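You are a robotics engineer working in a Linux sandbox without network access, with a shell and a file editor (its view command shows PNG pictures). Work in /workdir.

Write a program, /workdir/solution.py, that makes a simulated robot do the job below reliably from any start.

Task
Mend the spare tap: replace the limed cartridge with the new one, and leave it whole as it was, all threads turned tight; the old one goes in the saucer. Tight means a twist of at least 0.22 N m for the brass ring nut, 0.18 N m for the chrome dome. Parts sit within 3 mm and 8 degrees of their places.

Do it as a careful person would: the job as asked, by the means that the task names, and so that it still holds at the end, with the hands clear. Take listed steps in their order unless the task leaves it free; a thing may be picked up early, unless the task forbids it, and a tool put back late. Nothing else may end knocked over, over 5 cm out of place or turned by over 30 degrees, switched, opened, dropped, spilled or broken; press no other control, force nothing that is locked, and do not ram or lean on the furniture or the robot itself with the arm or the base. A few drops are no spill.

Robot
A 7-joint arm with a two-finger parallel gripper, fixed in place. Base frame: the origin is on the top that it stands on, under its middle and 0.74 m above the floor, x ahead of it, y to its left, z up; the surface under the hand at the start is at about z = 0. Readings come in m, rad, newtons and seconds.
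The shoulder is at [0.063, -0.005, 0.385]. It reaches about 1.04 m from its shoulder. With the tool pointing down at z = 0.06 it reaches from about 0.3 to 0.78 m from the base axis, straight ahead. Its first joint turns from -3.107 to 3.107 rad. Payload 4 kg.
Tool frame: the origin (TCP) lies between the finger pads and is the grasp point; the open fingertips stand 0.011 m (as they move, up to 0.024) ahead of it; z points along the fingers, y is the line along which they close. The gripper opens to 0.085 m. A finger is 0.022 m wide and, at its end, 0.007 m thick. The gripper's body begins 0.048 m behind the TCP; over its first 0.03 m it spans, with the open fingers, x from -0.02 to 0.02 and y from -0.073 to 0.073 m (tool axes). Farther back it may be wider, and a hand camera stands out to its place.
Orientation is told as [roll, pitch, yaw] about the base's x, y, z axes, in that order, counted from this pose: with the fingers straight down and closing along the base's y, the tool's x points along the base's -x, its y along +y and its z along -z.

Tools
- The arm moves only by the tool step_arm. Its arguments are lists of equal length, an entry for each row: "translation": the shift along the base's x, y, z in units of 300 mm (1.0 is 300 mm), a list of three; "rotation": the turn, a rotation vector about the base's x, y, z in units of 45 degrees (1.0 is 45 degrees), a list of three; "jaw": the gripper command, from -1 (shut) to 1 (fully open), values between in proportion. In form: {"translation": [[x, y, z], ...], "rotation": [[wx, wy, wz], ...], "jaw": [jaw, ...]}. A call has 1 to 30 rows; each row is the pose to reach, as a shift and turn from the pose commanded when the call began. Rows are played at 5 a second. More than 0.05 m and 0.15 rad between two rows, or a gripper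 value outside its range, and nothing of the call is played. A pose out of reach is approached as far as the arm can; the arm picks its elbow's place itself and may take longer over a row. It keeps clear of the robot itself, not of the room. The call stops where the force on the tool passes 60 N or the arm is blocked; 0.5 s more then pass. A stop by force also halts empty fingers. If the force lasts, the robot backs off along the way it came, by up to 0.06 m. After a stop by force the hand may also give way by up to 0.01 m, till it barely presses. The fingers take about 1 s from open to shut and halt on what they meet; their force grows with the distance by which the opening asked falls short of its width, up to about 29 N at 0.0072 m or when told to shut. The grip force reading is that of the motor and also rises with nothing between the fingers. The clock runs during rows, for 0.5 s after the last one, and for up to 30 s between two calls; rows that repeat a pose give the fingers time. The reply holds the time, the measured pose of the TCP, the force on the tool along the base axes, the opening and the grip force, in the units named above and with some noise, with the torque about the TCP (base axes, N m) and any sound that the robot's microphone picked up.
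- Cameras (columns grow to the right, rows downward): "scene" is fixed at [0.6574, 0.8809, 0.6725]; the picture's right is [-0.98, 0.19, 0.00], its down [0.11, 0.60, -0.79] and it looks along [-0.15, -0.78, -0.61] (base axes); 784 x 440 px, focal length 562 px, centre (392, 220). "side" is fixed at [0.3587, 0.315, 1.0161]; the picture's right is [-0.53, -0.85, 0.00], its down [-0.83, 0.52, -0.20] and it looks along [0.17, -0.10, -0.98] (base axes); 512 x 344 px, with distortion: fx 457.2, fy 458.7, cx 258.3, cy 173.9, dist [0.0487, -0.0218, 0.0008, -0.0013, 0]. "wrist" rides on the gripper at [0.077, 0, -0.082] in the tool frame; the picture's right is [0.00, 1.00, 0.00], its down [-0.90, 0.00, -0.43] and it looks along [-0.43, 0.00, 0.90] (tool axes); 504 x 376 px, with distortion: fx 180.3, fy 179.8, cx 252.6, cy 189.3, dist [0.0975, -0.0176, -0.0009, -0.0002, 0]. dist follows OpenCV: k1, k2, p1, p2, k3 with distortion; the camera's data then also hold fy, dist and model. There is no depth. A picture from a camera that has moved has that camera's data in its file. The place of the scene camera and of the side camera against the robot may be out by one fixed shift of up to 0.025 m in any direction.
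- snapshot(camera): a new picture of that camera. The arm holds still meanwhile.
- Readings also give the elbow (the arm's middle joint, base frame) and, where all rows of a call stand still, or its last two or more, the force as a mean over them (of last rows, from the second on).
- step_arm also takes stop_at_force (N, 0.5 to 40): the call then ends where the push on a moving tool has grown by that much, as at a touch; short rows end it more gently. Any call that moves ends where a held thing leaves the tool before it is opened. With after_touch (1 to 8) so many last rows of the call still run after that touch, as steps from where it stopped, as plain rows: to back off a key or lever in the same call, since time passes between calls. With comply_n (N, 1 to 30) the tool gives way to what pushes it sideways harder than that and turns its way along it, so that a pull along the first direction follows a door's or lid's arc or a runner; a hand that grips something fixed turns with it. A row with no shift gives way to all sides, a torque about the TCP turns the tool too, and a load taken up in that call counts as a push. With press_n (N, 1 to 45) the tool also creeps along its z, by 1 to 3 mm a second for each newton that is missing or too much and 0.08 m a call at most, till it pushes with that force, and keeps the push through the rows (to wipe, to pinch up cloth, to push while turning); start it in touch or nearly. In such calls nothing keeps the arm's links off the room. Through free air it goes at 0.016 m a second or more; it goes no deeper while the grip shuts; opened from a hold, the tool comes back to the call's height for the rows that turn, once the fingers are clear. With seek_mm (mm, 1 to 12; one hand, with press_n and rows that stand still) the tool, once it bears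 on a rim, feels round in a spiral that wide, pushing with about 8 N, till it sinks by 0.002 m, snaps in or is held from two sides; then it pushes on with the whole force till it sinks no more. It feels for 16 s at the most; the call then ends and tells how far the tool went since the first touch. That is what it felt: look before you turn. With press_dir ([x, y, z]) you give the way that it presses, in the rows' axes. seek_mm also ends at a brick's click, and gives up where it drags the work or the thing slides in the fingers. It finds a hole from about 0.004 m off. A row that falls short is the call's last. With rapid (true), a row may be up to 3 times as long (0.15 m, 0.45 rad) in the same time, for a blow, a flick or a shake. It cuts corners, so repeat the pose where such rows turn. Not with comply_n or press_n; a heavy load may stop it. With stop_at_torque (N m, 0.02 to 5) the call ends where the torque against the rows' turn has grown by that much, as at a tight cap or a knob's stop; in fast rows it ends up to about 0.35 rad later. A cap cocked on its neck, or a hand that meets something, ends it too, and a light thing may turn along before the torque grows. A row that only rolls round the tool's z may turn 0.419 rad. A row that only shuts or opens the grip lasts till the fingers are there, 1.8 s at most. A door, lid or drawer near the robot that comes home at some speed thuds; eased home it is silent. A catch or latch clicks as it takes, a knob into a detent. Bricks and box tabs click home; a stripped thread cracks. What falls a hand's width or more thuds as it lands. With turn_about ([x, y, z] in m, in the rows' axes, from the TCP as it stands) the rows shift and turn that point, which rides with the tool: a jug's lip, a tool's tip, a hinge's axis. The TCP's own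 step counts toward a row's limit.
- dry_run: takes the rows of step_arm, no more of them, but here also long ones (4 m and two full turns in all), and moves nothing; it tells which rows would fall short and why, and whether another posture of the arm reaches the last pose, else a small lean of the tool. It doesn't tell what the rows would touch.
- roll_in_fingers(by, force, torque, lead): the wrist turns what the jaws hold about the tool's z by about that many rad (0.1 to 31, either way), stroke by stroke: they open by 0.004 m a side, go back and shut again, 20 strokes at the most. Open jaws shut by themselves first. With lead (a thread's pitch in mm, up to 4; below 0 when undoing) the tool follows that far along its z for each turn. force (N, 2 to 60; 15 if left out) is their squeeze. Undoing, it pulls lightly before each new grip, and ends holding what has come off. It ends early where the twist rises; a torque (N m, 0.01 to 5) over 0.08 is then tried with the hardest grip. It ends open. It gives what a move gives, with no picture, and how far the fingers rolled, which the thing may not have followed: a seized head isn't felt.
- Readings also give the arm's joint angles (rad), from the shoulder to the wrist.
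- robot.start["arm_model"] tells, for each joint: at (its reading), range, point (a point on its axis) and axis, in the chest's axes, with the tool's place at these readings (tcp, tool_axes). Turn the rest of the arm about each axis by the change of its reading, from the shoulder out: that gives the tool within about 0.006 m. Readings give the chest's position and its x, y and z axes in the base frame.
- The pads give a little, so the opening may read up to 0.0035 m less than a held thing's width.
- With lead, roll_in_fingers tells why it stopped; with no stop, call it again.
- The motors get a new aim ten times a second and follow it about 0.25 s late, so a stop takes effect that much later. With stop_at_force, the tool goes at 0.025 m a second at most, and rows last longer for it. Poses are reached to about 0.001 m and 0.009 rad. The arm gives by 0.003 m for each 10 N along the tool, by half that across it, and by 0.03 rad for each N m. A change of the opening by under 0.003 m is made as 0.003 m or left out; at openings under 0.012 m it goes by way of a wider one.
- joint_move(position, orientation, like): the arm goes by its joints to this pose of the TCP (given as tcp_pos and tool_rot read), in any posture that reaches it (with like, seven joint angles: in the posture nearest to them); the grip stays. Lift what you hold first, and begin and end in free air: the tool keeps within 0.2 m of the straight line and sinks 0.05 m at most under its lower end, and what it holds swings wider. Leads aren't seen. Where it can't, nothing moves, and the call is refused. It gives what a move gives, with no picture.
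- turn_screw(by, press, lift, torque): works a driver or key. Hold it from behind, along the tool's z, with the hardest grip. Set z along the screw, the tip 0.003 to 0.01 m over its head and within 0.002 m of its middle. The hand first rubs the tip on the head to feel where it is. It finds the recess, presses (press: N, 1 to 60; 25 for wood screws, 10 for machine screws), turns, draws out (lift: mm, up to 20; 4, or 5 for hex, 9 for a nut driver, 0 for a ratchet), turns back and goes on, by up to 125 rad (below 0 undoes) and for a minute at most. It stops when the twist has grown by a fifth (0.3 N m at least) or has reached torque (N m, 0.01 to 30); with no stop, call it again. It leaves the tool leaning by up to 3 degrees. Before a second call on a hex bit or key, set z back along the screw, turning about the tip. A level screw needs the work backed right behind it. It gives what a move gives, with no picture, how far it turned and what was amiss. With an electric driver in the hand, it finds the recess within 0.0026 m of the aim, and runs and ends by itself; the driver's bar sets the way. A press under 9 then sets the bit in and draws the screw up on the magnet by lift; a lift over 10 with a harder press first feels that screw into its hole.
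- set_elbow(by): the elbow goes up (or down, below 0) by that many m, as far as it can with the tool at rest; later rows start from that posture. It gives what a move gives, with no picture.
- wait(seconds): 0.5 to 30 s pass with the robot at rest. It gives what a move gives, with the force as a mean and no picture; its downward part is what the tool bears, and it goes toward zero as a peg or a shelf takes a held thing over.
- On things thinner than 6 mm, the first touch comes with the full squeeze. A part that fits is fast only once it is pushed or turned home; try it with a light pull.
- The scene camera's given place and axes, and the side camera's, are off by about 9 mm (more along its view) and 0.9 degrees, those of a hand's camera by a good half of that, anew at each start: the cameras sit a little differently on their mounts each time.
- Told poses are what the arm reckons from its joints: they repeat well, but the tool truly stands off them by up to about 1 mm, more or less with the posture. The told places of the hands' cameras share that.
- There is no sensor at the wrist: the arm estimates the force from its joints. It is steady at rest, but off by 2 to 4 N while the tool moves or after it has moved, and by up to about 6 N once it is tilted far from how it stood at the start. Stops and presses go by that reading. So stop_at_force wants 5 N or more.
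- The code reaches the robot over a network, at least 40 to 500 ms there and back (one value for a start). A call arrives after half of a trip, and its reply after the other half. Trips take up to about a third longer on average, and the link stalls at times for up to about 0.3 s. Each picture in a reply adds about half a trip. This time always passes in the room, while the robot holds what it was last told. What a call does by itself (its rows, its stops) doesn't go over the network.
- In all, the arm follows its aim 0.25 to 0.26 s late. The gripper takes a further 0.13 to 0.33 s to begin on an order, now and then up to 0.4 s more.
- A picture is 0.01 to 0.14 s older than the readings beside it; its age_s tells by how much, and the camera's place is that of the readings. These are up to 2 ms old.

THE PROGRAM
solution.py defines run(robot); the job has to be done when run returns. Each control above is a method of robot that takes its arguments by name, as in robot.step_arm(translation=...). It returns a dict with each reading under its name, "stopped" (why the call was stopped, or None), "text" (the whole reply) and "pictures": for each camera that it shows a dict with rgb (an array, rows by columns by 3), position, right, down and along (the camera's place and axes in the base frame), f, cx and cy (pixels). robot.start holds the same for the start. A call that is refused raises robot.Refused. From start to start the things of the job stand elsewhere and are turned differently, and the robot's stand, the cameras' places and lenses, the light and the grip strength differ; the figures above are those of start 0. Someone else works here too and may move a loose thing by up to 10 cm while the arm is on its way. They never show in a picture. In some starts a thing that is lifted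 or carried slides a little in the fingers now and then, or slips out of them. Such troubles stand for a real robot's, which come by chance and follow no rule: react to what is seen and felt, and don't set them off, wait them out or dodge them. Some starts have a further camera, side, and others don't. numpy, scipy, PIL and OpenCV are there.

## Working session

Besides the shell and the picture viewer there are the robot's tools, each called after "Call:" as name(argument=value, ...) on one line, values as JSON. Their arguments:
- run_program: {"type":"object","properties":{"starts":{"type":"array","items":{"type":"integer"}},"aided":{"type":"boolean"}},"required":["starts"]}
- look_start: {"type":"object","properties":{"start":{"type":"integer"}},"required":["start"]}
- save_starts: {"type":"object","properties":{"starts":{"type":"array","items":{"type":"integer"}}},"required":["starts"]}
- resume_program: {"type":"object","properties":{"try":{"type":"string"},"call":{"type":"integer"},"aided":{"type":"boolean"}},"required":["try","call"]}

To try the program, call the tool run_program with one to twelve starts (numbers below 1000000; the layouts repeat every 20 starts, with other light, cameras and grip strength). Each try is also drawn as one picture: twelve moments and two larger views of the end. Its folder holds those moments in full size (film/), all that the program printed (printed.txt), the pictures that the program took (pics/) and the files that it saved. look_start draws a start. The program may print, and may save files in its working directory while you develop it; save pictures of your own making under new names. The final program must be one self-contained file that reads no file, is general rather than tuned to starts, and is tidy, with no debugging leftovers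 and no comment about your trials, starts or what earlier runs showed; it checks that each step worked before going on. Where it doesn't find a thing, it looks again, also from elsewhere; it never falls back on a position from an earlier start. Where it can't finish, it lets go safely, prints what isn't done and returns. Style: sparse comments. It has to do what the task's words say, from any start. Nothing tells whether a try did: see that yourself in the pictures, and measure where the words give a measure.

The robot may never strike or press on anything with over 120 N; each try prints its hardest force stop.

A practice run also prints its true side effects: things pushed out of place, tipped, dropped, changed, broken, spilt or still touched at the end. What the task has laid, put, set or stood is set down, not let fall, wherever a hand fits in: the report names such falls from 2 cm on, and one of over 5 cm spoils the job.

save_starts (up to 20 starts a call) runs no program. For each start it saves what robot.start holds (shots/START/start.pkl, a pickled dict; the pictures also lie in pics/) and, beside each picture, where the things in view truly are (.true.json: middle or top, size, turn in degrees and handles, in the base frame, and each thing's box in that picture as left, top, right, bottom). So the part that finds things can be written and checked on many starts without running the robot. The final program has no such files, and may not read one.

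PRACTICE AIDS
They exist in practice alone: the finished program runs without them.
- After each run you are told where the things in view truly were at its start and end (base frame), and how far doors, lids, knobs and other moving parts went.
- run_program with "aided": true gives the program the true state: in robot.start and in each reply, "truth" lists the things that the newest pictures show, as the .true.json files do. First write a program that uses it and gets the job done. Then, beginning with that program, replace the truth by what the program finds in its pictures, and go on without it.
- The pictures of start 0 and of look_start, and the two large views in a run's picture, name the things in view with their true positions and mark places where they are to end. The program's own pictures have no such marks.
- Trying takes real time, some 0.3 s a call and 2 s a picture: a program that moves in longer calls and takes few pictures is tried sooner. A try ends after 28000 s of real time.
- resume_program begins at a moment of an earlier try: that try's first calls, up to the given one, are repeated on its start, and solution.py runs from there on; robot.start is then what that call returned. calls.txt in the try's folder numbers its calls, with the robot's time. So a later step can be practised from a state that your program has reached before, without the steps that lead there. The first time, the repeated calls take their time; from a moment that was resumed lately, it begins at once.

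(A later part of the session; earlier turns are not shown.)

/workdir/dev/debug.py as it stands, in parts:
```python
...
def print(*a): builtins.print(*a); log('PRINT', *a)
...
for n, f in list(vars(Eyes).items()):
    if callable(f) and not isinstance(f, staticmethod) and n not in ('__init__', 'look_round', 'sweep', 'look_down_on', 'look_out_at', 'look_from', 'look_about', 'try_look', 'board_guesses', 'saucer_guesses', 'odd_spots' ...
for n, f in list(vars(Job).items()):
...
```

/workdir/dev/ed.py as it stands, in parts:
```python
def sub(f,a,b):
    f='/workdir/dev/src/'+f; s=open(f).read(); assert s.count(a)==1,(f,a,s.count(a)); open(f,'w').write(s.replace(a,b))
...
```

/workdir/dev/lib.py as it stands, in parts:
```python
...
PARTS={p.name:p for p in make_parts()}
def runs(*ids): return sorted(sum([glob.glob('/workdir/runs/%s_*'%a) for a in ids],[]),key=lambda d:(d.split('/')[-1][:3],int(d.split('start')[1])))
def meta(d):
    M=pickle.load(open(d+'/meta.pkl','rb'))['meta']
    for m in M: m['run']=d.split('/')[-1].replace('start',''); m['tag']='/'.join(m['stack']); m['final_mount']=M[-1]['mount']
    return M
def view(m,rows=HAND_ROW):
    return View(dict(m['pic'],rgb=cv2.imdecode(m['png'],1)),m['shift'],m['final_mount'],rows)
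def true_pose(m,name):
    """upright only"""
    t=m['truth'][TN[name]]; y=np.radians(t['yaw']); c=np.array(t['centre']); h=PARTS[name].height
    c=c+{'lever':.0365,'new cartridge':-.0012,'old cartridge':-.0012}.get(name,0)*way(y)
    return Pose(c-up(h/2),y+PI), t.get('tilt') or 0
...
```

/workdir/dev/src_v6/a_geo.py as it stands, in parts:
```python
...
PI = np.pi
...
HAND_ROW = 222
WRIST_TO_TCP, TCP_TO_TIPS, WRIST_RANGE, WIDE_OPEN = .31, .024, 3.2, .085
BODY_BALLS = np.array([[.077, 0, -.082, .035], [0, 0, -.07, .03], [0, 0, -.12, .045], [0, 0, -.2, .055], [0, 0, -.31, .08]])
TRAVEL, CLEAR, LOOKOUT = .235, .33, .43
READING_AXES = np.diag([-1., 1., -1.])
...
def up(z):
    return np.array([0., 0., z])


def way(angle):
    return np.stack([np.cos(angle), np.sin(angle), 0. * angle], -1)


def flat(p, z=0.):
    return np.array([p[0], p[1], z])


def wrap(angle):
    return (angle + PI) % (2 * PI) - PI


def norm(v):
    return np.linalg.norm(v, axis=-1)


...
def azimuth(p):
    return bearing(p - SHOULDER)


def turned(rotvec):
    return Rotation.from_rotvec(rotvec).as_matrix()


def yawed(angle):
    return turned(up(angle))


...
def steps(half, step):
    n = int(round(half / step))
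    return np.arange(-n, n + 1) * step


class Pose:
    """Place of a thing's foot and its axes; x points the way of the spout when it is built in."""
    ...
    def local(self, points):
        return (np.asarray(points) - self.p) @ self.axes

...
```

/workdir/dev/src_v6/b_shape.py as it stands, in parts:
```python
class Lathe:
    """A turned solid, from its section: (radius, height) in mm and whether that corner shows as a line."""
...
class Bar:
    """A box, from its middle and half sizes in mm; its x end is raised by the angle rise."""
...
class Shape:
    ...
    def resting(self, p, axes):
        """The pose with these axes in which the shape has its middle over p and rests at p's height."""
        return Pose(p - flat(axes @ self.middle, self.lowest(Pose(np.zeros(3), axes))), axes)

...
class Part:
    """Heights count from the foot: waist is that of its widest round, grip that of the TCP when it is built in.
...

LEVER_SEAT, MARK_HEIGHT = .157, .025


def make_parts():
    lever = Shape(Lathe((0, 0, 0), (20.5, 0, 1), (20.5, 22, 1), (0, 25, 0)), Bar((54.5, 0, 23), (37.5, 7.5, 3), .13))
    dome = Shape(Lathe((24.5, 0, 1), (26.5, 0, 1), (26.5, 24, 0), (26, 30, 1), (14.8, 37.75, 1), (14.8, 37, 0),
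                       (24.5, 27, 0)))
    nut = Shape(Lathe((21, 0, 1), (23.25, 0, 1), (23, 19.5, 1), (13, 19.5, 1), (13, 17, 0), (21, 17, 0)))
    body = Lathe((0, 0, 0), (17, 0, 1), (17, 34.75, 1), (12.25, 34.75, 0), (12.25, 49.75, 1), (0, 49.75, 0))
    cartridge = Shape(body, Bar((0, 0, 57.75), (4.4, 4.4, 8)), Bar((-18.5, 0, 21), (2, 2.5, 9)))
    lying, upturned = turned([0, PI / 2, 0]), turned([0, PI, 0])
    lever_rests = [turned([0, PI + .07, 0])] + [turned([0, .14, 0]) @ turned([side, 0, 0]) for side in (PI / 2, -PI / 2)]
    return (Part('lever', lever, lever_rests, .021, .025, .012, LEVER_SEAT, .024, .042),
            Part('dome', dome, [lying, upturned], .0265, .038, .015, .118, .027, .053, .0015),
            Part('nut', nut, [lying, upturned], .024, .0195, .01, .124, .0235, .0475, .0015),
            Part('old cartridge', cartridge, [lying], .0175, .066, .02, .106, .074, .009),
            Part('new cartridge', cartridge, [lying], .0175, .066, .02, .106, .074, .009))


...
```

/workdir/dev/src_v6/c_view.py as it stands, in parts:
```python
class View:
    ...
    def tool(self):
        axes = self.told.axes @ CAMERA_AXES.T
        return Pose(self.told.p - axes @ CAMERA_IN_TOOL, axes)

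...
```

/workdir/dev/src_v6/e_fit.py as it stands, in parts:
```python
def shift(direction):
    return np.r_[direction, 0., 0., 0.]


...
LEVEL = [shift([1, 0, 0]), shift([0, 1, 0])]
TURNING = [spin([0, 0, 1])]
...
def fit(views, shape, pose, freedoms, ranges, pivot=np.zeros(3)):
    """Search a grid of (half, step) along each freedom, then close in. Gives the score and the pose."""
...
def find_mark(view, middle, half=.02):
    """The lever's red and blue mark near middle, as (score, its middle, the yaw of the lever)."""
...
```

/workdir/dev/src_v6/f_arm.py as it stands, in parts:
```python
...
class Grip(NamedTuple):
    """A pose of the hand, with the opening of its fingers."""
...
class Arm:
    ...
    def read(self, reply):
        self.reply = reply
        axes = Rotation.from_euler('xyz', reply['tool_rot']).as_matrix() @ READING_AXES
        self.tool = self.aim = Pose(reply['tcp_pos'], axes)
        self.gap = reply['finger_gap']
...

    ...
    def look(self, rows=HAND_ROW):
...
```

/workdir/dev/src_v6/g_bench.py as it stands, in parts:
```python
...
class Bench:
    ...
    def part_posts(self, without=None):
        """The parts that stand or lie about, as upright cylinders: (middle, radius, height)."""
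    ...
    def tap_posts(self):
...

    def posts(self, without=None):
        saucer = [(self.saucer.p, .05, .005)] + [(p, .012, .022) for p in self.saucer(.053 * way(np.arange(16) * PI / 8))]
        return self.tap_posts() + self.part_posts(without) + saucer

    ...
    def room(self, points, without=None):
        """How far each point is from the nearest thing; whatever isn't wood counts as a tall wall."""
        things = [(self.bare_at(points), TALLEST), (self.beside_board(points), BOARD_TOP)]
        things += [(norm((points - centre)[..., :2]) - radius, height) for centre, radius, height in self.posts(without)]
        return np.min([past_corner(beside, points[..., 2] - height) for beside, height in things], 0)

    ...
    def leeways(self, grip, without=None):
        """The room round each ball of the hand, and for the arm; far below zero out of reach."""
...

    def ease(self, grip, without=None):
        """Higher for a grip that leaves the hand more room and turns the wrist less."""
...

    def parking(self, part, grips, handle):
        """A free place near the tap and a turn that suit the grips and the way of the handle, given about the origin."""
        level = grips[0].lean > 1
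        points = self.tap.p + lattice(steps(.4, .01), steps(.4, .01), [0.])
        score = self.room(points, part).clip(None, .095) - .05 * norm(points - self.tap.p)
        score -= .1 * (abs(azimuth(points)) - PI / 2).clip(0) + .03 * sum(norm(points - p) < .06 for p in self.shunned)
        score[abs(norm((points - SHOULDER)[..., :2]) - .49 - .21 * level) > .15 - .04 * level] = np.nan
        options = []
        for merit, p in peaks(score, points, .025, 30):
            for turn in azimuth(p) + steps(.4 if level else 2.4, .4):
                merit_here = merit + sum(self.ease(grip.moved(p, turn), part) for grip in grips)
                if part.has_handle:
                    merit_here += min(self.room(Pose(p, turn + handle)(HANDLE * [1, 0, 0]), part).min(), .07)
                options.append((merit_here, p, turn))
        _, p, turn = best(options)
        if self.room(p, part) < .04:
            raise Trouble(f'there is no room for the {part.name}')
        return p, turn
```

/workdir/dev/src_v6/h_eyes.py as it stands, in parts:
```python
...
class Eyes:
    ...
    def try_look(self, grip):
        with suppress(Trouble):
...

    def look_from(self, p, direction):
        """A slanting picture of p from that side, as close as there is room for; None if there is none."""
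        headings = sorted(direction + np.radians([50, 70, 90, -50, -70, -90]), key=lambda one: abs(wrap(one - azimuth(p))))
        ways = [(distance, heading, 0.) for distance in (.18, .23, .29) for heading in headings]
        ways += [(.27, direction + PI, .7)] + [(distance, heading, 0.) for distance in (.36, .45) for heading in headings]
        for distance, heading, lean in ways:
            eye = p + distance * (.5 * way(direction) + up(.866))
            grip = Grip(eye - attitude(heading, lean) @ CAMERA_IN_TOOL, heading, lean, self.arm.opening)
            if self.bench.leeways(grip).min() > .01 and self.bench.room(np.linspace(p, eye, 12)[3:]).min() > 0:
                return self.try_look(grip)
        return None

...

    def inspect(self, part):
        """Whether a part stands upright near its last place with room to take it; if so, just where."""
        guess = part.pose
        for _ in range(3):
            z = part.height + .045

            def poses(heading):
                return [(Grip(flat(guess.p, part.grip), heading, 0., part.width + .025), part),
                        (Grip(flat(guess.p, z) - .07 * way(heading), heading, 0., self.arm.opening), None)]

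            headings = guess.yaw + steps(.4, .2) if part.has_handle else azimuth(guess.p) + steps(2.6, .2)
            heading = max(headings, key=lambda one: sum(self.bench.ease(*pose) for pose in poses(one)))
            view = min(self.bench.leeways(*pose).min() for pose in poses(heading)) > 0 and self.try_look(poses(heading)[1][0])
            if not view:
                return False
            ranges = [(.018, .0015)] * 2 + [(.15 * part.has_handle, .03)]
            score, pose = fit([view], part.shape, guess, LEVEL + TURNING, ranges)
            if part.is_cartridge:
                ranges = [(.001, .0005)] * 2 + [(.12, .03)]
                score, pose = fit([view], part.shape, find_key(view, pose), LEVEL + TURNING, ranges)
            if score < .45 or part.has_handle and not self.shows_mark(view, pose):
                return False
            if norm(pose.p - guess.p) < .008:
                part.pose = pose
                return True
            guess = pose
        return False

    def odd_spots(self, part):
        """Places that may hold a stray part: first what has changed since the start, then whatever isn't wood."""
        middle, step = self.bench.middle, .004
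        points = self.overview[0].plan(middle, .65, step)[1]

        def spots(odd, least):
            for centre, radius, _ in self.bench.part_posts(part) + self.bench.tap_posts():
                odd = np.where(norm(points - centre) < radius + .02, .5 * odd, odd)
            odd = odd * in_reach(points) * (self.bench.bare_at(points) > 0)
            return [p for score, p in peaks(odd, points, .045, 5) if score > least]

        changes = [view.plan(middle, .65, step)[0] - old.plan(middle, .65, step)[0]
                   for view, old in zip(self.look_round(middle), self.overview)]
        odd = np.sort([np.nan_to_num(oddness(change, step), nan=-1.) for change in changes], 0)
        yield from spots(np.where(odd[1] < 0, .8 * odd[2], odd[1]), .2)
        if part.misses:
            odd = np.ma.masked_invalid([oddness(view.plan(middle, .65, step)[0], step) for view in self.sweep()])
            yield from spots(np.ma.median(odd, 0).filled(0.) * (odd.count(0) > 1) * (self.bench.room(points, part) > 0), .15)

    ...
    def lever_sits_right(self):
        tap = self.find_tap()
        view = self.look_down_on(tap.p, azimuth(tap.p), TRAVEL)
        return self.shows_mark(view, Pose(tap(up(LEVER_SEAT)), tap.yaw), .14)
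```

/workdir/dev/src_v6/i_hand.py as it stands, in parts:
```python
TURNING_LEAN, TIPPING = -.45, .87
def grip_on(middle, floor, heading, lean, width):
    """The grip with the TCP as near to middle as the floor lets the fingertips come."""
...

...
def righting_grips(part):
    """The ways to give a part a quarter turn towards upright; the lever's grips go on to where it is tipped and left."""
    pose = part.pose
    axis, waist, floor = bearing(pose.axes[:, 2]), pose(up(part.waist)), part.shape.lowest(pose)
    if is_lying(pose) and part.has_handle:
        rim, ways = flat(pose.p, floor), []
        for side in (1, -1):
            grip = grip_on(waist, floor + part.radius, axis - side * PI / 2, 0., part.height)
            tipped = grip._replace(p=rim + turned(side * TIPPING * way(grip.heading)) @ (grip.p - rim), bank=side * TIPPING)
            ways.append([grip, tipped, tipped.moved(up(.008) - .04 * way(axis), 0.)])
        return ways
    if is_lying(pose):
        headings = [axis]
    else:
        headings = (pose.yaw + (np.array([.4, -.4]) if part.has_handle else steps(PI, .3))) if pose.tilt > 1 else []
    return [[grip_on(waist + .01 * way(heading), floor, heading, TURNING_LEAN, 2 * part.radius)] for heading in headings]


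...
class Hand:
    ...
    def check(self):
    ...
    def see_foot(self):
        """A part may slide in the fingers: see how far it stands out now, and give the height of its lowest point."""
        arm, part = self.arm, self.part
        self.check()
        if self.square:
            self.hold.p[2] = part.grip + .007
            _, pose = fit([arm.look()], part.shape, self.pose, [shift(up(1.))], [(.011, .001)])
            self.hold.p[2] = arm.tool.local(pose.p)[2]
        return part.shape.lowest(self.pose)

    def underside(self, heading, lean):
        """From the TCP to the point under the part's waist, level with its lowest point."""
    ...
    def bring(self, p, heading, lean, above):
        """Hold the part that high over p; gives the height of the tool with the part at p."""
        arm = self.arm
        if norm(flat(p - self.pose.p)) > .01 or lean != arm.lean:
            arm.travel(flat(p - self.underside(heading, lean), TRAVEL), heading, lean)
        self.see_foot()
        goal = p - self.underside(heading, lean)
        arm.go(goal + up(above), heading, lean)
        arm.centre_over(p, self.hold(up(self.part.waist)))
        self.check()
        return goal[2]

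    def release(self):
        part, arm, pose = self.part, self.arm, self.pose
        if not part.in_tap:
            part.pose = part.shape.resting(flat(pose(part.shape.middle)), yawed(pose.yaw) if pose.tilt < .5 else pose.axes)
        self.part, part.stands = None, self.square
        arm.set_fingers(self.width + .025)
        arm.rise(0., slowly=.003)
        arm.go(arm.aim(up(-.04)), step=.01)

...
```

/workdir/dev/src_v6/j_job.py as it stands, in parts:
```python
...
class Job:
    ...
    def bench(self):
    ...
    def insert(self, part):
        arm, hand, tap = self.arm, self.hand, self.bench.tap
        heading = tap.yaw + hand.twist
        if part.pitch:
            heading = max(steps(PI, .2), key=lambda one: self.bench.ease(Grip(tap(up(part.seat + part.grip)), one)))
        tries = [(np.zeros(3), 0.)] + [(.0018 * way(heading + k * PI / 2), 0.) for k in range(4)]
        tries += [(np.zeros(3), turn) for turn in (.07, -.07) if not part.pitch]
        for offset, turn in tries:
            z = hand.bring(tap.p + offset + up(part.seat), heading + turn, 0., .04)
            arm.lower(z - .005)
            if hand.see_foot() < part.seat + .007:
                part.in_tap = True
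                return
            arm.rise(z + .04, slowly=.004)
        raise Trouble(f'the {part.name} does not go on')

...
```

View /tmp/a.png

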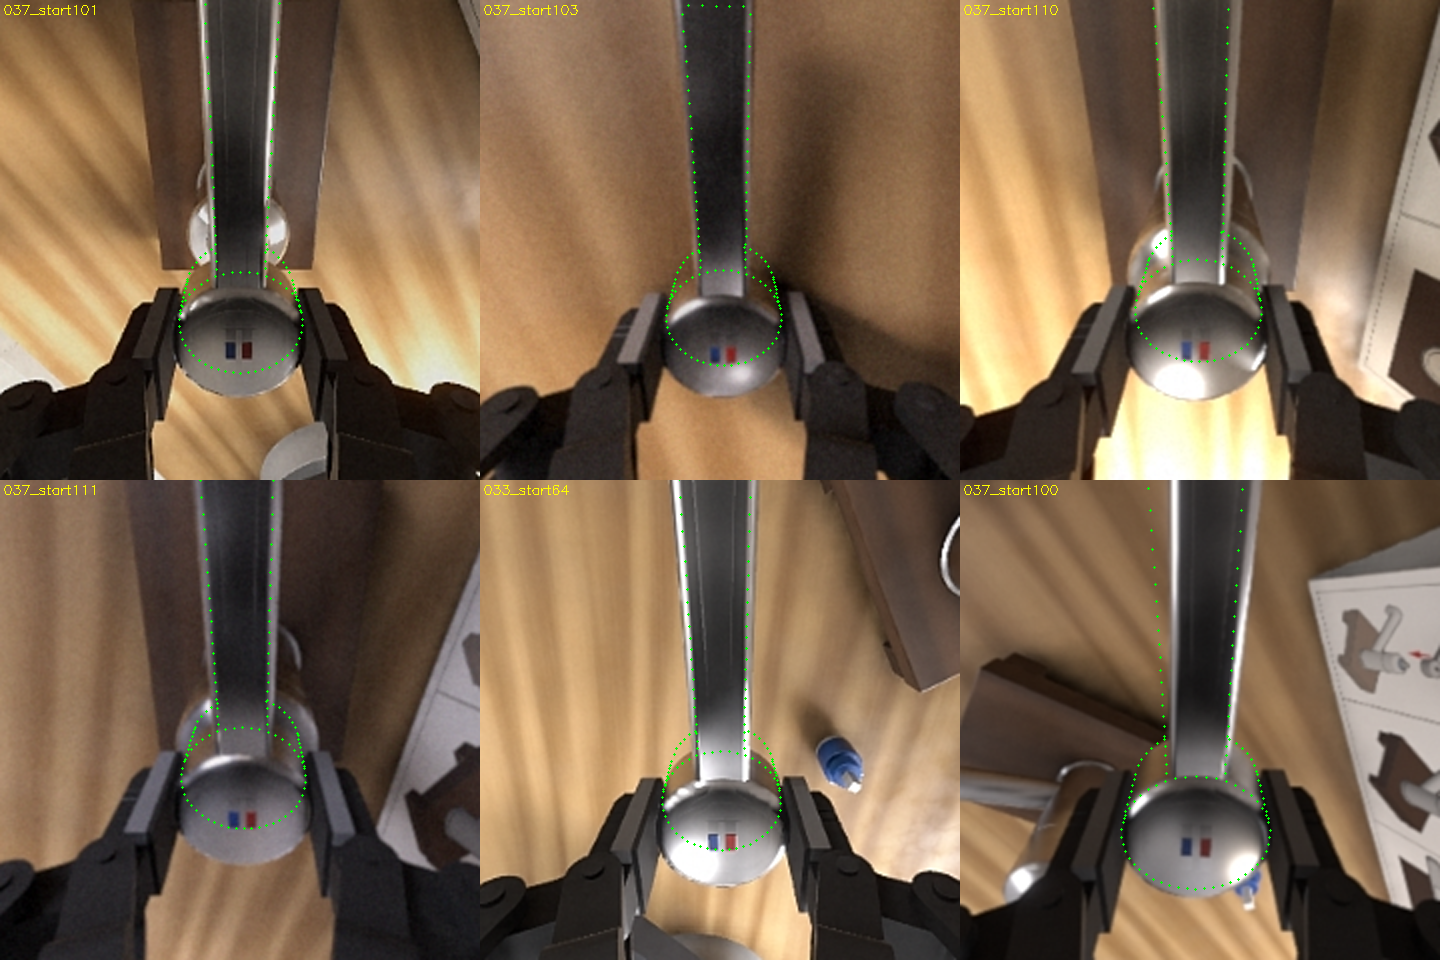

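```bash
cd /workdir; cat > dev/t_yaw.py <<'E'
exec(open('/workdir/dev/lib.py').read())
E=[]
part=PARTS['lever']; HUB=Shape(part.shape.solids[0])
for d in runs('037','030','031','032','033','034','035','036'):
    try: M=meta(d)
    except Exception: continue
    for m in M:
        if m['held']!='lever' or m['stack'][-1]!='see_foot' or 'rearrange' in m['tag'] or 'pick_off' in m['tag']: continue
        v=view(m,HAND_ROW+60); tool=Pose(m['p'],m['R']); hp,ha=m['hold']
        g=Pose(tool(hp),tool.axes@ha)
        if g.tilt>.1: continue
        T,t=true_pose(m,'lever')
        if t>10: continue
        zt=T.p[2]+.0365*np.sin(np.radians(t))-.0036
        s0,P0=fit([v],HUB,g,[shift(up(1.))],[(.011,.001)])
        s,P=fit([v],part.shape,P0,TURNING,[(.24,.03)])
        mark=g(up(MARK_HEIGHT)); sm,mid,yaw=find_mark(v,mark)
        eye=v.camera.p; ray=mid-eye; k=flat(mark-eye)@flat(ray)/(flat(ray)@flat(ray)); zm=(eye+k*ray)[2]-MARK_HEIGHT
        E.append((*[np.degrees(wrap(x-T.yaw)) for x in (g.yaw,P.yaw,yaw)],t,(P0.p[2]-zt)*1000,(zm-zt)*1000,s0,sm))
        if max(map(abs,E[-1][4:6]))>2. or max(map(abs,E[-1][1:3]))>2.5: print(m['run'],m['n'],m['tag'][-20:],'yaw %.1f %.1f %.1f tilt %d dz %.1f %.1f  s %.2f %.2f'%E[-1])
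E=np.array(E); print(len(E),np.median(E,0),E.std(0),E.min(0))
E
python3 dev/t_yaw.py
```

```text
030_12 19 _down/bring/see_foot yaw -0.2 -0.1 -3.5 tilt 0 dz 0.5 -0.4  s 1.03 0.11
030_12 20 rk/set_down/see_foot yaw -0.2 -0.0 11.0 tilt 0 dz 0.5 0.3  s 0.85 0.06
030_12 40 _down/bring/see_foot yaw -3.7 1.7 -1.8 tilt 7 dz 1.0 -2.8  s 1.06 0.51
030_12 41 rk/set_down/see_foot yaw -5.7 -0.2 -4.8 tilt 0 dz 0.8 0.1  s 0.80 0.09
030_21 26 rk/set_down/see_foot yaw -0.4 -0.4 -3.5 tilt 0 dz 0.3 -0.3  s 1.12 0.33
030_36 20 _down/bring/see_foot yaw -0.1 0.1 -4.8 tilt 0 dz -0.0 -0.2  s 1.03 0.44
030_36 91 _down/bring/see_foot yaw 0.3 0.6 -2.6 tilt 0 dz -0.8 -0.8  s 1.14 0.52
030_36 92 rk/set_down/see_foot yaw 0.3 1.2 -3.5 tilt 0 dz 0.1 -0.5  s 1.13 0.58
030_45 19 _down/bring/see_foot yaw -0.0 1.1 4.4 tilt 0 dz 0.8 0.4  s 1.01 0.09
030_45 20 rk/set_down/see_foot yaw -0.0 1.3 3.1 tilt 0 dz 0.8 0.0  s 1.12 0.08
031_61 25 _down/bring/see_foot yaw -0.6 0.8 58.1 tilt 0 dz -0.1 3.3  s 0.77 0.05
031_61 26 rk/set_down/see_foot yaw -0.6 -0.3 53.7 tilt 0 dz 0.7 3.4  s 0.85 0.08
031_65 25 _down/bring/see_foot yaw -0.2 0.2 114.2 tilt 0 dz 0.4 -20.5  s 1.01 0.08
031_66 19 _down/bring/see_foot yaw -0.2 -0.3 -5.6 tilt 0 dz 0.8 0.5  s 0.97 0.32
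031_66 47 lever/bring/see_foot yaw 1.0 -0.1 2.8 tilt 0 dz 1.0 0.4  s 0.86 0.15
031_66 48 nsert lever/see_foot yaw 1.0 -0.3 3.4 tilt 0 dz 1.2 0.7  s 0.89 0.11
031_66 51 lever/bring/see_foot yaw -1.8 0.2 2.5 tilt 0 dz 0.5 0.1  s 0.93 0.13
031_66 52 nsert lever/see_foot yaw -1.8 0.5 3.5 tilt 0 dz 1.4 0.8  s 0.87 0.11
031_67 19 _down/bring/see_foot yaw -0.1 0.1 -2.9 tilt 0 dz 0.7 1.0  s 1.13 0.28
031_67 48 nsert lever/see_foot yaw -0.5 -0.7 -2.6 tilt 0 dz 0.3 -0.3  s 1.02 0.41
031_68 20 _down/bring/see_foot yaw -0.1 -0.3 -2.8 tilt 0 dz 0.7 0.1  s 0.80 0.25
031_68 21 rk/set_down/see_foot yaw -0.1 -0.6 -2.5 tilt 0 dz 0.7 0.3  s 0.99 0.21
031_70 47 lever/bring/see_foot yaw 0.7 0.0 6.0 tilt 0 dz 0.1 -0.5  s 1.05 0.08
031_70 48 nsert lever/see_foot yaw 0.7 0.1 6.7 tilt 0 dz 0.6 -0.0  s 1.05 0.06
031_71 19 _down/bring/see_foot yaw 0.7 -0.0 -3.6 tilt 0 dz -2.5 -2.2  s 0.90 0.22
032_72 20 rk/set_down/see_foot yaw 0.6 0.2 -2.5 tilt 0 dz 0.5 0.5  s 0.91 0.19
032_73 20 _down/bring/see_foot yaw 0.2 0.2 -2.8 tilt 0 dz 0.9 -0.0  s 1.04 0.44
032_73 70 lever/bring/see_foot yaw -4.0 0.0 0.7 tilt 6 dz 0.7 -2.8  s 1.10 0.48
032_74 19 _down/bring/see_foot yaw -0.4 -0.0 -4.0 tilt 0 dz -1.2 -0.9  s 0.93 0.50
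032_74 20 rk/set_down/see_foot yaw -0.4 -1.7 -4.1 tilt 0 dz -0.4 -0.5  s 1.01 0.42
032_76 19 _down/bring/see_foot yaw 0.3 0.6 -5.5 tilt 0 dz 0.1 -0.1  s 1.34 0.20
032_76 20 rk/set_down/see_foot yaw 0.4 0.7 5.3 tilt 0 dz 0.5 0.2  s 1.23 0.29
032_78 20 rk/set_down/see_foot yaw -0.3 -0.2 -2.7 tilt 0 dz 0.5 0.1  s 1.01 0.67
033_61 25 _down/bring/see_foot yaw 0.3 1.3 57.7 tilt 0 dz 0.4 3.3  s 0.79 0.04
033_61 26 rk/set_down/see_foot yaw 0.3 0.3 50.2 tilt 0 dz 1.0 3.3  s 0.86 0.08
033_63 19 _down/bring/see_foot yaw -0.3 0.5 -4.5 tilt 0 dz -0.6 -0.9  s 1.02 0.44
033_65 26 rk/set_down/see_foot yaw 0.5 0.3 -6.9 tilt 6 dz 0.5 -2.6  s 1.19 0.34
033_70 106 lever/bring/see_foot yaw 1.1 0.1 3.2 tilt 0 dz 0.6 0.1  s 1.03 0.08
033_70 107 nsert lever/see_foot yaw 1.1 -0.1 4.7 tilt 0 dz 1.5 0.7  s 1.07 0.06
033_72 20 rk/set_down/see_foot yaw 0.4 0.0 -2.8 tilt 0 dz 1.2 0.9  s 0.85 0.17
033_74 20 rk/set_down/see_foot yaw 0.2 -0.8 -2.8 tilt 0 dz -0.0 -0.2  s 0.95 0.42
033_74 51 lever/bring/see_foot yaw 0.7 -0.2 -3.5 tilt 0 dz -0.5 -1.3  s 1.08 0.28
033_74 52 nsert lever/see_foot yaw 0.8 -0.1 -2.6 tilt 0 dz 0.5 -0.3  s 1.05 0.31
033_76 19 _down/bring/see_foot yaw -0.0 -0.0 -4.2 tilt 0 dz 0.8 0.7  s 1.31 0.22
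033_76 20 rk/set_down/see_foot yaw 0.5 0.7 4.7 tilt 0 dz 0.9 0.8  s 1.20 0.27
033_77 19 _down/bring/see_foot yaw -0.2 -1.6 -2.5 tilt 0 dz -0.2 -0.8  s 0.96 0.16
033_78 87 lever/bring/see_foot yaw 1.4 -0.3 20.8 tilt 0 dz -0.0 0.2  s 1.04 0.09
033_78 88 nsert lever/see_foot yaw 1.4 -0.2 14.9 tilt 0 dz 0.0 0.0  s 0.96 0.09
033_79 20 _down/bring/see_foot yaw -0.4 0.7 4.6 tilt 0 dz -1.1 -1.1  s 1.04 0.33
033_79 21 rk/set_down/see_foot yaw -0.3 -0.4 5.8 tilt 0 dz -1.1 -0.9  s 1.19 0.33
037_100 20 /touch_down/see_foot yaw 2.1 -0.3 3.0 tilt 2 dz 0.0 -0.4  s 1.11 0.35
037_101 25 /touch_down/see_foot yaw -0.4 0.1 -3.1 tilt 0 dz 0.4 0.4  s 1.27 0.24
037_102 20 /touch_down/see_foot yaw 0.2 0.8 3.7 tilt 0 dz 1.6 1.5  s 0.98 0.07
037_102 48 lever/bring/see_foot yaw 0.7 0.6 -2.6 tilt 0 dz 0.6 -0.2  s 0.96 0.21
037_103 21 /touch_down/see_foot yaw -0.3 0.7 -2.5 tilt 0 dz 0.9 0.2  s 0.95 0.49
037_107 19 _down/bring/see_foot yaw 0.0 0.6 -4.7 tilt 0 dz 1.6 1.2  s 0.84 0.41
037_108 20 /touch_down/see_foot yaw -0.2 0.0 -3.4 tilt 0 dz 0.3 0.5  s 1.11 0.21
037_109 48 lever/bring/see_foot yaw 1.9 1.2 3.1 tilt 0 dz -0.0 -0.3  s 1.00 0.14
037_110 48 lever/bring/see_foot yaw 1.1 -0.5 -4.8 tilt 4 dz 1.0 -1.7  s 0.97 0.35
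037_110 49 nsert lever/see_foot yaw 1.1 -0.2 -4.4 tilt 4 dz -0.4 -2.7  s 0.75 0.32
037_111 19 _down/bring/see_foot yaw -0.5 -0.6 -5.3 tilt 0 dz 1.6 0.6  s 0.82 0.22
191 [ 0.1  -0.01 -0.5   0.    0.33 -0.11  1.    0.32] [ 1.24  0.57 11.79  1.35  0.69  1.72  0.13  0.17] [ -6.04  -1.65  -6.95   0.    -2.49 -20.47   0.73   0.04]
```

```bash
cd /workdir; cat > dev/t_sit.py <<'E'
exec(open('/workdir/dev/lib.py').read())
E=[];I=[]
part=PARTS['lever']; HUB=Shape(part.shape.solids[0])
for d in runs('037','030','031','032','033','034','035','036'):
    try: M=meta(d)
    except Exception: continue
    for m in M:
        sit=m['stack'][-1]=='lever_sits_right'
        if not sit and m['stack'][-1]!='inspect lever': continue
        v=view(m); T,t=true_pose(m,'lever')
        if t>3: continue
        g=Pose(flat(T.p,LEVER_SEAT*sit),T.yaw)
        s,P=fit([v],part.shape,g,LEVEL+TURNING,[(.003,.0015)]*2+[(.24,.03)])
        sm,mid,yaw=find_mark(v,P(up(MARK_HEIGHT)))
        (E if sit else I).append((*[np.degrees(wrap(x-T.yaw)) for x in (P.yaw,yaw)],s,sm,norm(mid-P(up(MARK_HEIGHT)))*1000,norm(P.p-g.p)*1000))
        r=(E if sit else I)[-1]
        if max(map(abs,r[:2]))>3 or sm<.2: print(m['run'],m['n'],m['tag'][-20:],'yaw %.1f %.1f  s %.2f %.2f d %.1f %.1f'%r)
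for X in E,I:
    X=np.array(X); print(len(X),np.median(X,0),X.std(0),X.min(0),X.max(0))
E
python3 dev/t_sit.py
```

```text
030_3 103  lever/inspect lever yaw 0.6 3.4  s 1.39 0.65 d 0.6 0.5
031_62 46  lever/inspect lever yaw -13.8 67.0  s 0.00 0.00 d 0.0 4.2Traceback (most recent call last):
  File "/workdir/dev/t_sit.py", line 8, in <module>
    sit=m['stack'][-1]=='lever_sits_right'
        ~~~~~~~~~~^^^^
IndexError: list index out of range
```

```bash
cd /workdir; sed -i "s/        sit=m\['stack'\]/        if not m['stack']: continue\n        sit=m['stack']/" dev/t_sit.py; python3 dev/t_sit.py
```

```text
030_3 103  lever/inspect lever yaw 0.6 3.4  s 1.39 0.65 d 0.6 0.5
031_62 46  lever/inspect lever yaw -13.8 67.0  s 0.00 0.00 d 0.0 4.2
40 [0.05 0.62 1.22 0.68 0.77 1.07] [1.03 0.85 0.23 0.07 0.72 0.8 ] [-2.15 -1.74  0.99  0.48  0.38  0.09] [2.99 1.99 1.93 0.81 2.63 3.01]
219 [0.19 0.35 1.06 0.7  0.32 0.67] [1.13 4.59 0.23 0.09 0.18 0.46] [-13.75  -2.68   0.     0.     0.     0.  ] [ 1.94 67.    1.68  0.84  1.01  4.24]
```

```bash
cd /workdir; cat > dev/t_z.py <<'E'
exec(open('/workdir/dev/lib.py').read())
import collections
E=collections.defaultdict(list)
for d in runs('037','030','031','032','033','034','035','036'):
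    try: M=meta(d)
    except Exception: continue
    for m in M:
        if not m['stack'] or m['held'] in (None,'lever') or m['stack'][-1]!='see_foot' or 'rearrange' in m['tag'] or 'pick_off' in m['tag']: continue
        part=PARTS[m['held']]
        v=view(m); tool=Pose(m['p'],m['R']); hp,ha=m['hold']
        g=Pose(tool(hp),tool.axes@ha)
        if g.tilt>.1: continue
        T,t=true_pose(m,m['held'])
        s0,P0=fit([v],part.shape,g,[shift(up(1.))],[(.011,.001)])
        dy=np.degrees(wrap(g.yaw-T.yaw))
        r=(t,(P0.p[2]-T.p[2])*1000,s0,(tool.local(T.p)[2]-part.grip)*1000,dy*part.is_cartridge); E[part.name].append(r)
        if abs(r[1])>2.5 or t>8 or abs(r[4])>4: print(m['run'],m['n'],part.name,m['tag'][-20:],'tilt %d dz %.1f s %.2f slide %.1f yaw %.1f'%r)
for k,X in E.items():
    X=np.array(X); print(k,len(X),np.median(X,0),X.std(0),X.min(0),X.max(0))
E
python3 dev/t_z.py
```

```text
031_69 36 new cartridge w cartridge/see_foot tilt 0 dz -3.2 s 0.94 slide 0.1 yaw -1.1
031_71 23 dome _down/bring/see_foot tilt 1 dz 2.8 s 1.09 slide 1.4 yaw -0.0
031_71 24 dome rk/set_down/see_foot tilt 0 dz 3.1 s 1.42 slide 1.4 yaw -0.0
031_71 27 nut _down/bring/see_foot tilt 0 dz 3.5 s 1.17 slide 1.6 yaw 0.0
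031_71 28 nut rk/set_down/see_foot tilt 0 dz 3.4 s 1.44 slide 1.8 yaw 0.0
031_71 36 new cartridge w cartridge/see_foot tilt 0 dz -2.6 s 0.90 slide -0.4 yaw 0.4
033_72 44 new cartridge ridge/bring/see_foot tilt 0 dz 2.8 s 0.81 slide -0.9 yaw 0.5
033_72 45 new cartridge w cartridge/see_foot tilt 0 dz -3.4 s 0.90 slide -0.3 yaw 0.0
033_74 40 new cartridge w cartridge/see_foot tilt 0 dz -3.5 s 1.23 slide -0.0 yaw -0.5
033_77 23 dome _down/bring/see_foot tilt 0 dz 2.8 s 1.14 slide 1.4 yaw -0.0
033_77 24 dome rk/set_down/see_foot tilt 0 dz 2.5 s 1.32 slide 1.6 yaw -0.0
036_81 82 dome _down/bring/see_foot tilt 140 dz 15.9 s 0.60 slide 21.3 yaw -0.0
036_81 83 dome rk/set_down/see_foot tilt 137 dz 15.6 s 0.53 slide 20.4 yaw -0.0
036_81 84 dome _down/bring/see_foot tilt 137 dz 24.5 s 0.63 slide 19.9 yaw -0.0
036_81 85 dome rk/set_down/see_foot tilt 133 dz 17.4 s 0.61 slide 18.9 yaw -0.0
036_81 86 dome _down/bring/see_foot tilt 133 dz 16.8 s 0.46 slide 18.4 yaw -0.0
036_81 87 dome rk/set_down/see_foot tilt 125 dz 19.8 s 0.44 slide 15.7 yaw -0.0
036_81 88 dome _down/bring/see_foot tilt 125 dz 18.9 s 0.55 slide 16.1 yaw -0.0
036_81 89 dome rk/set_down/see_foot tilt 122 dz 18.9 s 0.43 slide 15.1 yaw -0.0
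036_81 90 dome _down/bring/see_foot tilt 122 dz 18.8 s 0.51 slide 14.8 yaw -0.0
036_81 91 dome rk/set_down/see_foot tilt 111 dz 15.7 s 0.57 slide 10.8 yaw -0.0
036_81 92 dome _down/bring/see_foot tilt 111 dz 16.5 s 0.59 slide 11.3 yaw -0.0
036_81 93 dome rk/set_down/see_foot tilt 107 dz 14.5 s 0.54 slide 9.6 yaw -0.0
036_81 94 dome _down/bring/see_foot tilt 107 dz 14.5 s 0.59 slide 9.5 yaw -0.0
036_81 95 dome rk/set_down/see_foot tilt 90 dz 2.9 s 0.47 slide 3.9 yaw -0.0
dome 178 [0.   0.61 1.32 0.5  0.  ] [32.91  4.5   0.27  4.27  0.  ] [ 0.   -1.01  0.43 -2.5  -0.  ] [140.    24.5    1.79  21.34  -0.  ]
nut 166 [0.   0.25 1.28 0.55 0.  ] [0.08 0.68 0.23 1.52 0.  ] [ 0.   -1.51  0.79 -0.85 -0.  ] [ 1.    3.53  1.75  7.95 -0.  ]
new cartridge 88 [ 0.   -0.    1.1  -0.25  0.05] [0.21 1.06 0.15 1.95 0.43] [ 0.   -3.51  0.79 -1.5  -1.1 ] [1.   2.79 1.42 9.3  1.24]
old cartridge 6 [ 0.   -0.48  0.9  -0.25 -0.22] [0.   0.43 0.14 0.23 0.39] [ 0.   -1.01  0.73 -0.6  -0.63] [0.   0.4  1.11 0.1  0.26]
```

```bash
cd /workdir; cat dev/ed.py; python3 - <<'E'
exec(open('dev/ed.py').read())
sub('b_shape.py','''LEVER_SEAT, MARK_HEIGHT = .157, .025


def make_parts():
    lever = Shape(Lathe((0, 0, 0), (20.5, 0, 1), (20.5, 22, 1), (0, 25, 0)), Bar((54.5, 0, 23), (37.5, 7.5, 3), .13))
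''','''LEVER_SEAT, MARK_HEIGHT = .157, .025
LEVER_HUB = Shape(Lathe((0, 0, 0), (20.5, 0, 1), (20.5, 22, 1), (0, 25, 0)))


def make_parts():
    lever = Shape(*LEVER_HUB.solids, Bar((54.5, 0, 23), (37.5, 7.5, 3), .13))
''')
sub('i_hand.py','''        """A part may slide in the fingers: see how far it stands out now, and give the height of its lowest point."""
        arm, part = self.arm, self.part
        self.check()
        if self.square:
            self.hold.p[2] = part.grip + .007
            _, pose = fit([arm.look()], part.shape, self.pose, [shift(up(1.))], [(.011, .001)])
            self.hold.p[2] = arm.tool.local(pose.p)[2]
''','''        """A part may slide in the fingers: see how it sits now, and give the height of its lowest point."""
        arm, part = self.arm, self.part
        self.check()
        if self.square:
            views, shape = [arm.look()], LEVER_HUB if part.has_handle else part.shape
            self.hold.p[2] = part.grip + .007
            _, pose = fit(views, shape, self.pose, [shift(up(1.))], [(.011, .001)])
            if part.has_handle:
                _, pose = fit(views, part.shape, pose, TURNING, [(.24, .03)])
            self.hold = Pose(flat(self.hold.p, arm.tool.local(pose.p)[2]), arm.tool.axes.T @ pose.axes)
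''')
sub('i_hand.py','''        self.see_foot()
        goal = p - self.underside(heading, lean)
''','''        twist = self.twist
        self.see_foot()
        heading += self.twist - twist
        goal = p - self.underside(heading, lean)
''')
sub('j_job.py','''        heading = tap.yaw + hand.twist
        if part.pitch:
            heading = max(steps(PI, .2), key=lambda one: self.bench.ease(Grip(tap(up(part.seat + part.grip)), one)))
        tries = [(np.zeros(3), 0.)] + [(.0018 * way(heading + k * PI / 2), 0.) for k in range(4)]
        tries += [(np.zeros(3), turn) for turn in (.07, -.07) if not part.pitch]
        for offset, turn in tries:
            z = hand.bring(tap.p + offset + up(part.seat), heading + turn, 0., .04)
''','''        heading = tap.yaw + hand.twist
        if part.pitch:
            heading = max(steps(PI, .2), key=lambda one: self.bench.ease(Grip(tap(up(part.seat + part.grip)), one)))
        yaw = heading - hand.twist
        tries = [(np.zeros(3), 0.)] + [(.0018 * way(heading + k * PI / 2), 0.) for k in range(4)]
        tries += [(np.zeros(3), turn) for turn in (.07, -.07) if not part.pitch]
        for offset, turn in tries:
            z = hand.bring(tap.p + offset + up(part.seat), yaw + hand.twist + turn, 0., .04)
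''')
sub('h_eyes.py','tap.yaw), .14)','tap.yaw), .1)')
E
dev/build.sh; awk 'length>120{print FILENAME": "FNR": "length}' dev/src/*.py
```

```text
def sub(f,a,b):
    f='/workdir/dev/src/'+f; s=open(f).read(); assert s.count(a)==1,(f,a,s.count(a)); open(f,'w').write(s.replace(a,b))
def between(f,a,b,new):
    f='/workdir/dev/src/'+f; s=open(f).read(); i=s.index(a); j=s.index(b,i); open(f,'w').write(s[:i]+new+s[j:])
1729 solution.py
dev/src/a_geo.py: 17: 124
dev/src/b_shape.py: 104: 121
dev/src/g_bench.py: 44: 122
dev/src/g_bench.py: 59: 121
dev/src/g_bench.py: 84: 121
dev/src/h_eyes.py: 49: 123
dev/src/h_eyes.py: 51: 122
dev/src/h_eyes.py: 193: 126
dev/src/h_eyes.py: 226: 125
dev/src/i_hand.py: 42: 121
dev/src/i_hand.py: 49: 124
dev/src/i_hand.py: 56: 121
dev/src/i_hand.py: 171: 123
```

```bash
cd /workdir; python3 - <<'E'
exec(open('dev/ed.py').read())
sub('a_geo.py','''BODY_BALLS = np.array([[.077, 0, -.082, .035], [0, 0, -.07, .03], [0, 0, -.12, .045], [0, 0, -.2, .055], [0, 0, -.31, .08]])''',
'''BODY_BALLS = np.array([[.077, 0, -.082, .035], [0, 0, -.07, .03], [0, 0, -.12, .045], [0, 0, -.2, .055],
                       [0, 0, -.31, .08]])''')
sub('b_shape.py','''    lever_rests = [turned([0, PI + .07, 0])] + [turned([0, .14, 0]) @ turned([side, 0, 0]) for side in (PI / 2, -PI / 2)]
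    return (Part('lever', lever, lever_rests, ''','''    on_side = [turned([0, .14, 0]) @ turned([side, 0, 0]) for side in (PI / 2, -PI / 2)]
    return (Part('lever', lever, [turned([0, PI + .07, 0]), *on_side], ''')
sub('g_bench.py','''        saucer = [(self.saucer.p, .05, .005)] + [(p, .012, .022) for p in self.saucer(.053 * way(np.arange(16) * PI / 8))]
        return self.tap_posts() + self.part_posts(without) + saucer''','''        rim = [(p, .012, .022) for p in self.saucer(.053 * way(np.arange(16) * PI / 8))]
        return self.tap_posts() + self.part_posts(without) + [(self.saucer.p, .05, .005)] + rim''')
sub('g_bench.py','''[(norm((points - centre)[..., :2]) - radius, height) for centre, radius, height in self.posts(without)]''',
'''[(norm((points - p)[..., :2]) - radius, height) for p, radius, height in self.posts(without)]''')
sub('g_bench.py','''"""A free place near the tap and a turn that suit the grips and the way of the handle, given about the origin."""''',
'''"""A free place near the tap and a turn that suit these grips and this way of the handle."""''')
sub('h_eyes.py','''        headings = sorted(direction + np.radians([50, 70, 90, -50, -70, -90]), key=lambda one: abs(wrap(one - azimuth(p))))
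        ways = [(distance, heading, 0.) for distance in (.18, .23, .29) for heading in headings]
        ways += [(.27, direction + PI, .7)] + [(distance, heading, 0.) for distance in (.36, .45) for heading in headings]
''','''        headings = direction + np.radians([50, 70, 90, -50, -70, -90])
        headings = sorted(headings, key=lambda one: abs(wrap(one - azimuth(p))))
        ways = [(distance, heading, 0.) for distance in (.18, .23, .29) for heading in headings]
        ways += [(.27, direction + PI, .7)]
        ways += [(distance, heading, 0.) for distance in (.36, .45) for heading in headings]
''')
sub('h_eyes.py','''        guess = part.pose
        for _ in range(3):
            z = part.height + .045

            def poses(heading):
                return [(Grip(flat(guess.p, part.grip), heading, 0., part.width + .025), part),
                        (Grip(flat(guess.p, z) - .07 * way(heading), heading, 0., self.arm.opening), None)]

            headings = guess.yaw + steps(.4, .2) if part.has_handle else azimuth(guess.p) + steps(2.6, .2)
            heading = max(headings, key=lambda one: sum(self.bench.ease(*pose) for pose in poses(one)))
            view = min(self.bench.leeways(*pose).min() for pose in poses(heading)) > 0 and self.try_look(poses(heading)[1][0])
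            if not view:
                return False
''','''        guess = part.pose
        for _ in range(3):
            view = self.look_closely(part, guess)
            if not view:
                return False
''')
sub('h_eyes.py','''    def inspect(self, part):
''','''    def look_closely(self, part, pose):
        """A picture of a standing part from the side that it is best taken from; None where there is no room."""
        bench, over = self.bench, flat(pose.p, part.height + .045)
        headings = pose.yaw + steps(.4, .2) if part.has_handle else azimuth(pose.p) + steps(2.6, .2)
        pairs = [(Grip(flat(pose.p, part.grip), heading, 0., part.width + .025),
                  Grip(over - .07 * way(heading), heading, 0., self.arm.opening)) for heading in headings]
        taking, looking = max(pairs, key=lambda pair: bench.ease(pair[0], part) + bench.ease(pair[1]))
        if min(bench.leeways(taking, part).min(), bench.leeways(looking).min()) > 0:
            return self.try_look(looking)
        return None

    def inspect(self, part):
''')
sub('h_eyes.py','''            yield from spots(np.ma.median(odd, 0).filled(0.) * (odd.count(0) > 1) * (self.bench.room(points, part) > 0), .15)''',
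'''            free = (odd.count(0) > 1) & (self.bench.room(points, part) > 0)
            yield from spots(np.ma.median(odd, 0).filled(0.) * free, .15)''')
sub('i_hand.py','''"""The ways to give a part a quarter turn towards upright; the lever's grips go on to where it is tipped and left."""''',
'''"""The ways to turn a part towards upright; the lever's grips go on to where it is tipped and left."""''')
sub('i_hand.py','''            tipped = grip._replace(p=rim + turned(side * TIPPING * way(grip.heading)) @ (grip.p - rim), bank=side * TIPPING)
''','''            bank = side * TIPPING
            tipped = grip._replace(p=rim + turned(bank * way(grip.heading)) @ (grip.p - rim), bank=bank)
''')
sub('i_hand.py','''    return [[grip_on(waist + .01 * way(heading), floor, heading, TURNING_LEAN, 2 * part.radius)] for heading in headings]''',
'''    return [[grip_on(waist + .01 * way(one), floor, one, TURNING_LEAN, 2 * part.radius)] for one in headings]''')
sub('i_hand.py','''            part.pose = part.shape.resting(flat(pose(part.shape.middle)), yawed(pose.yaw) if pose.tilt < .5 else pose.axes)
''','''            axes = yawed(pose.yaw) if pose.tilt < .5 else pose.axes
            part.pose = part.shape.resting(flat(pose(part.shape.middle)), axes)
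''')
E
sed -i "s/'look_from', 'look_about',/'look_from', 'look_closely', 'look_about',/" dev/debug.py
dev/build.sh; awk 'length>120{print FILENAME": "FNR": "length}' dev/src/*.py
cat > dev/unused.py <<'E'
import ast,re,glob,collections
src=''.join(open(f).read() for f in sorted(glob.glob('/workdir/dev/src/*.py')))
tree=ast.parse(src); defs=set(); uses=collections.Counter()
for n in ast.walk(tree):
    if isinstance(n,(ast.FunctionDef,ast.ClassDef)): defs.add(n.name)
    if isinstance(n,ast.Name):
        (uses.update([n.id]) if isinstance(n.ctx,ast.Load) else defs.add(n.id))
    if isinstance(n,ast.Attribute):
        (uses.update([n.attr]) if isinstance(n.ctx,ast.Load) else defs.add(n.attr))
    if isinstance(n,ast.alias): defs.add(n.asname or n.name)
print('unused',sorted(d for d in defs if not uses[d]))
for f in ast.walk(tree):
    if isinstance(f,ast.FunctionDef):
        st={n.id for n in ast.walk(f) if isinstance(n,ast.Name) and not isinstance(n.ctx,ast.Load)}|{a.arg for a in f.args.args}
        ld={n.id for n in ast.walk(f) if isinstance(n,ast.Name) and isinstance(n.ctx,ast.Load)}
        if st-ld-{'_'}: print(f.name,st-ld-{'_'})
E
python3 dev/unused.py
```

```text
1738 solution.py
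unused ['_', '__call__', '__init__']
```

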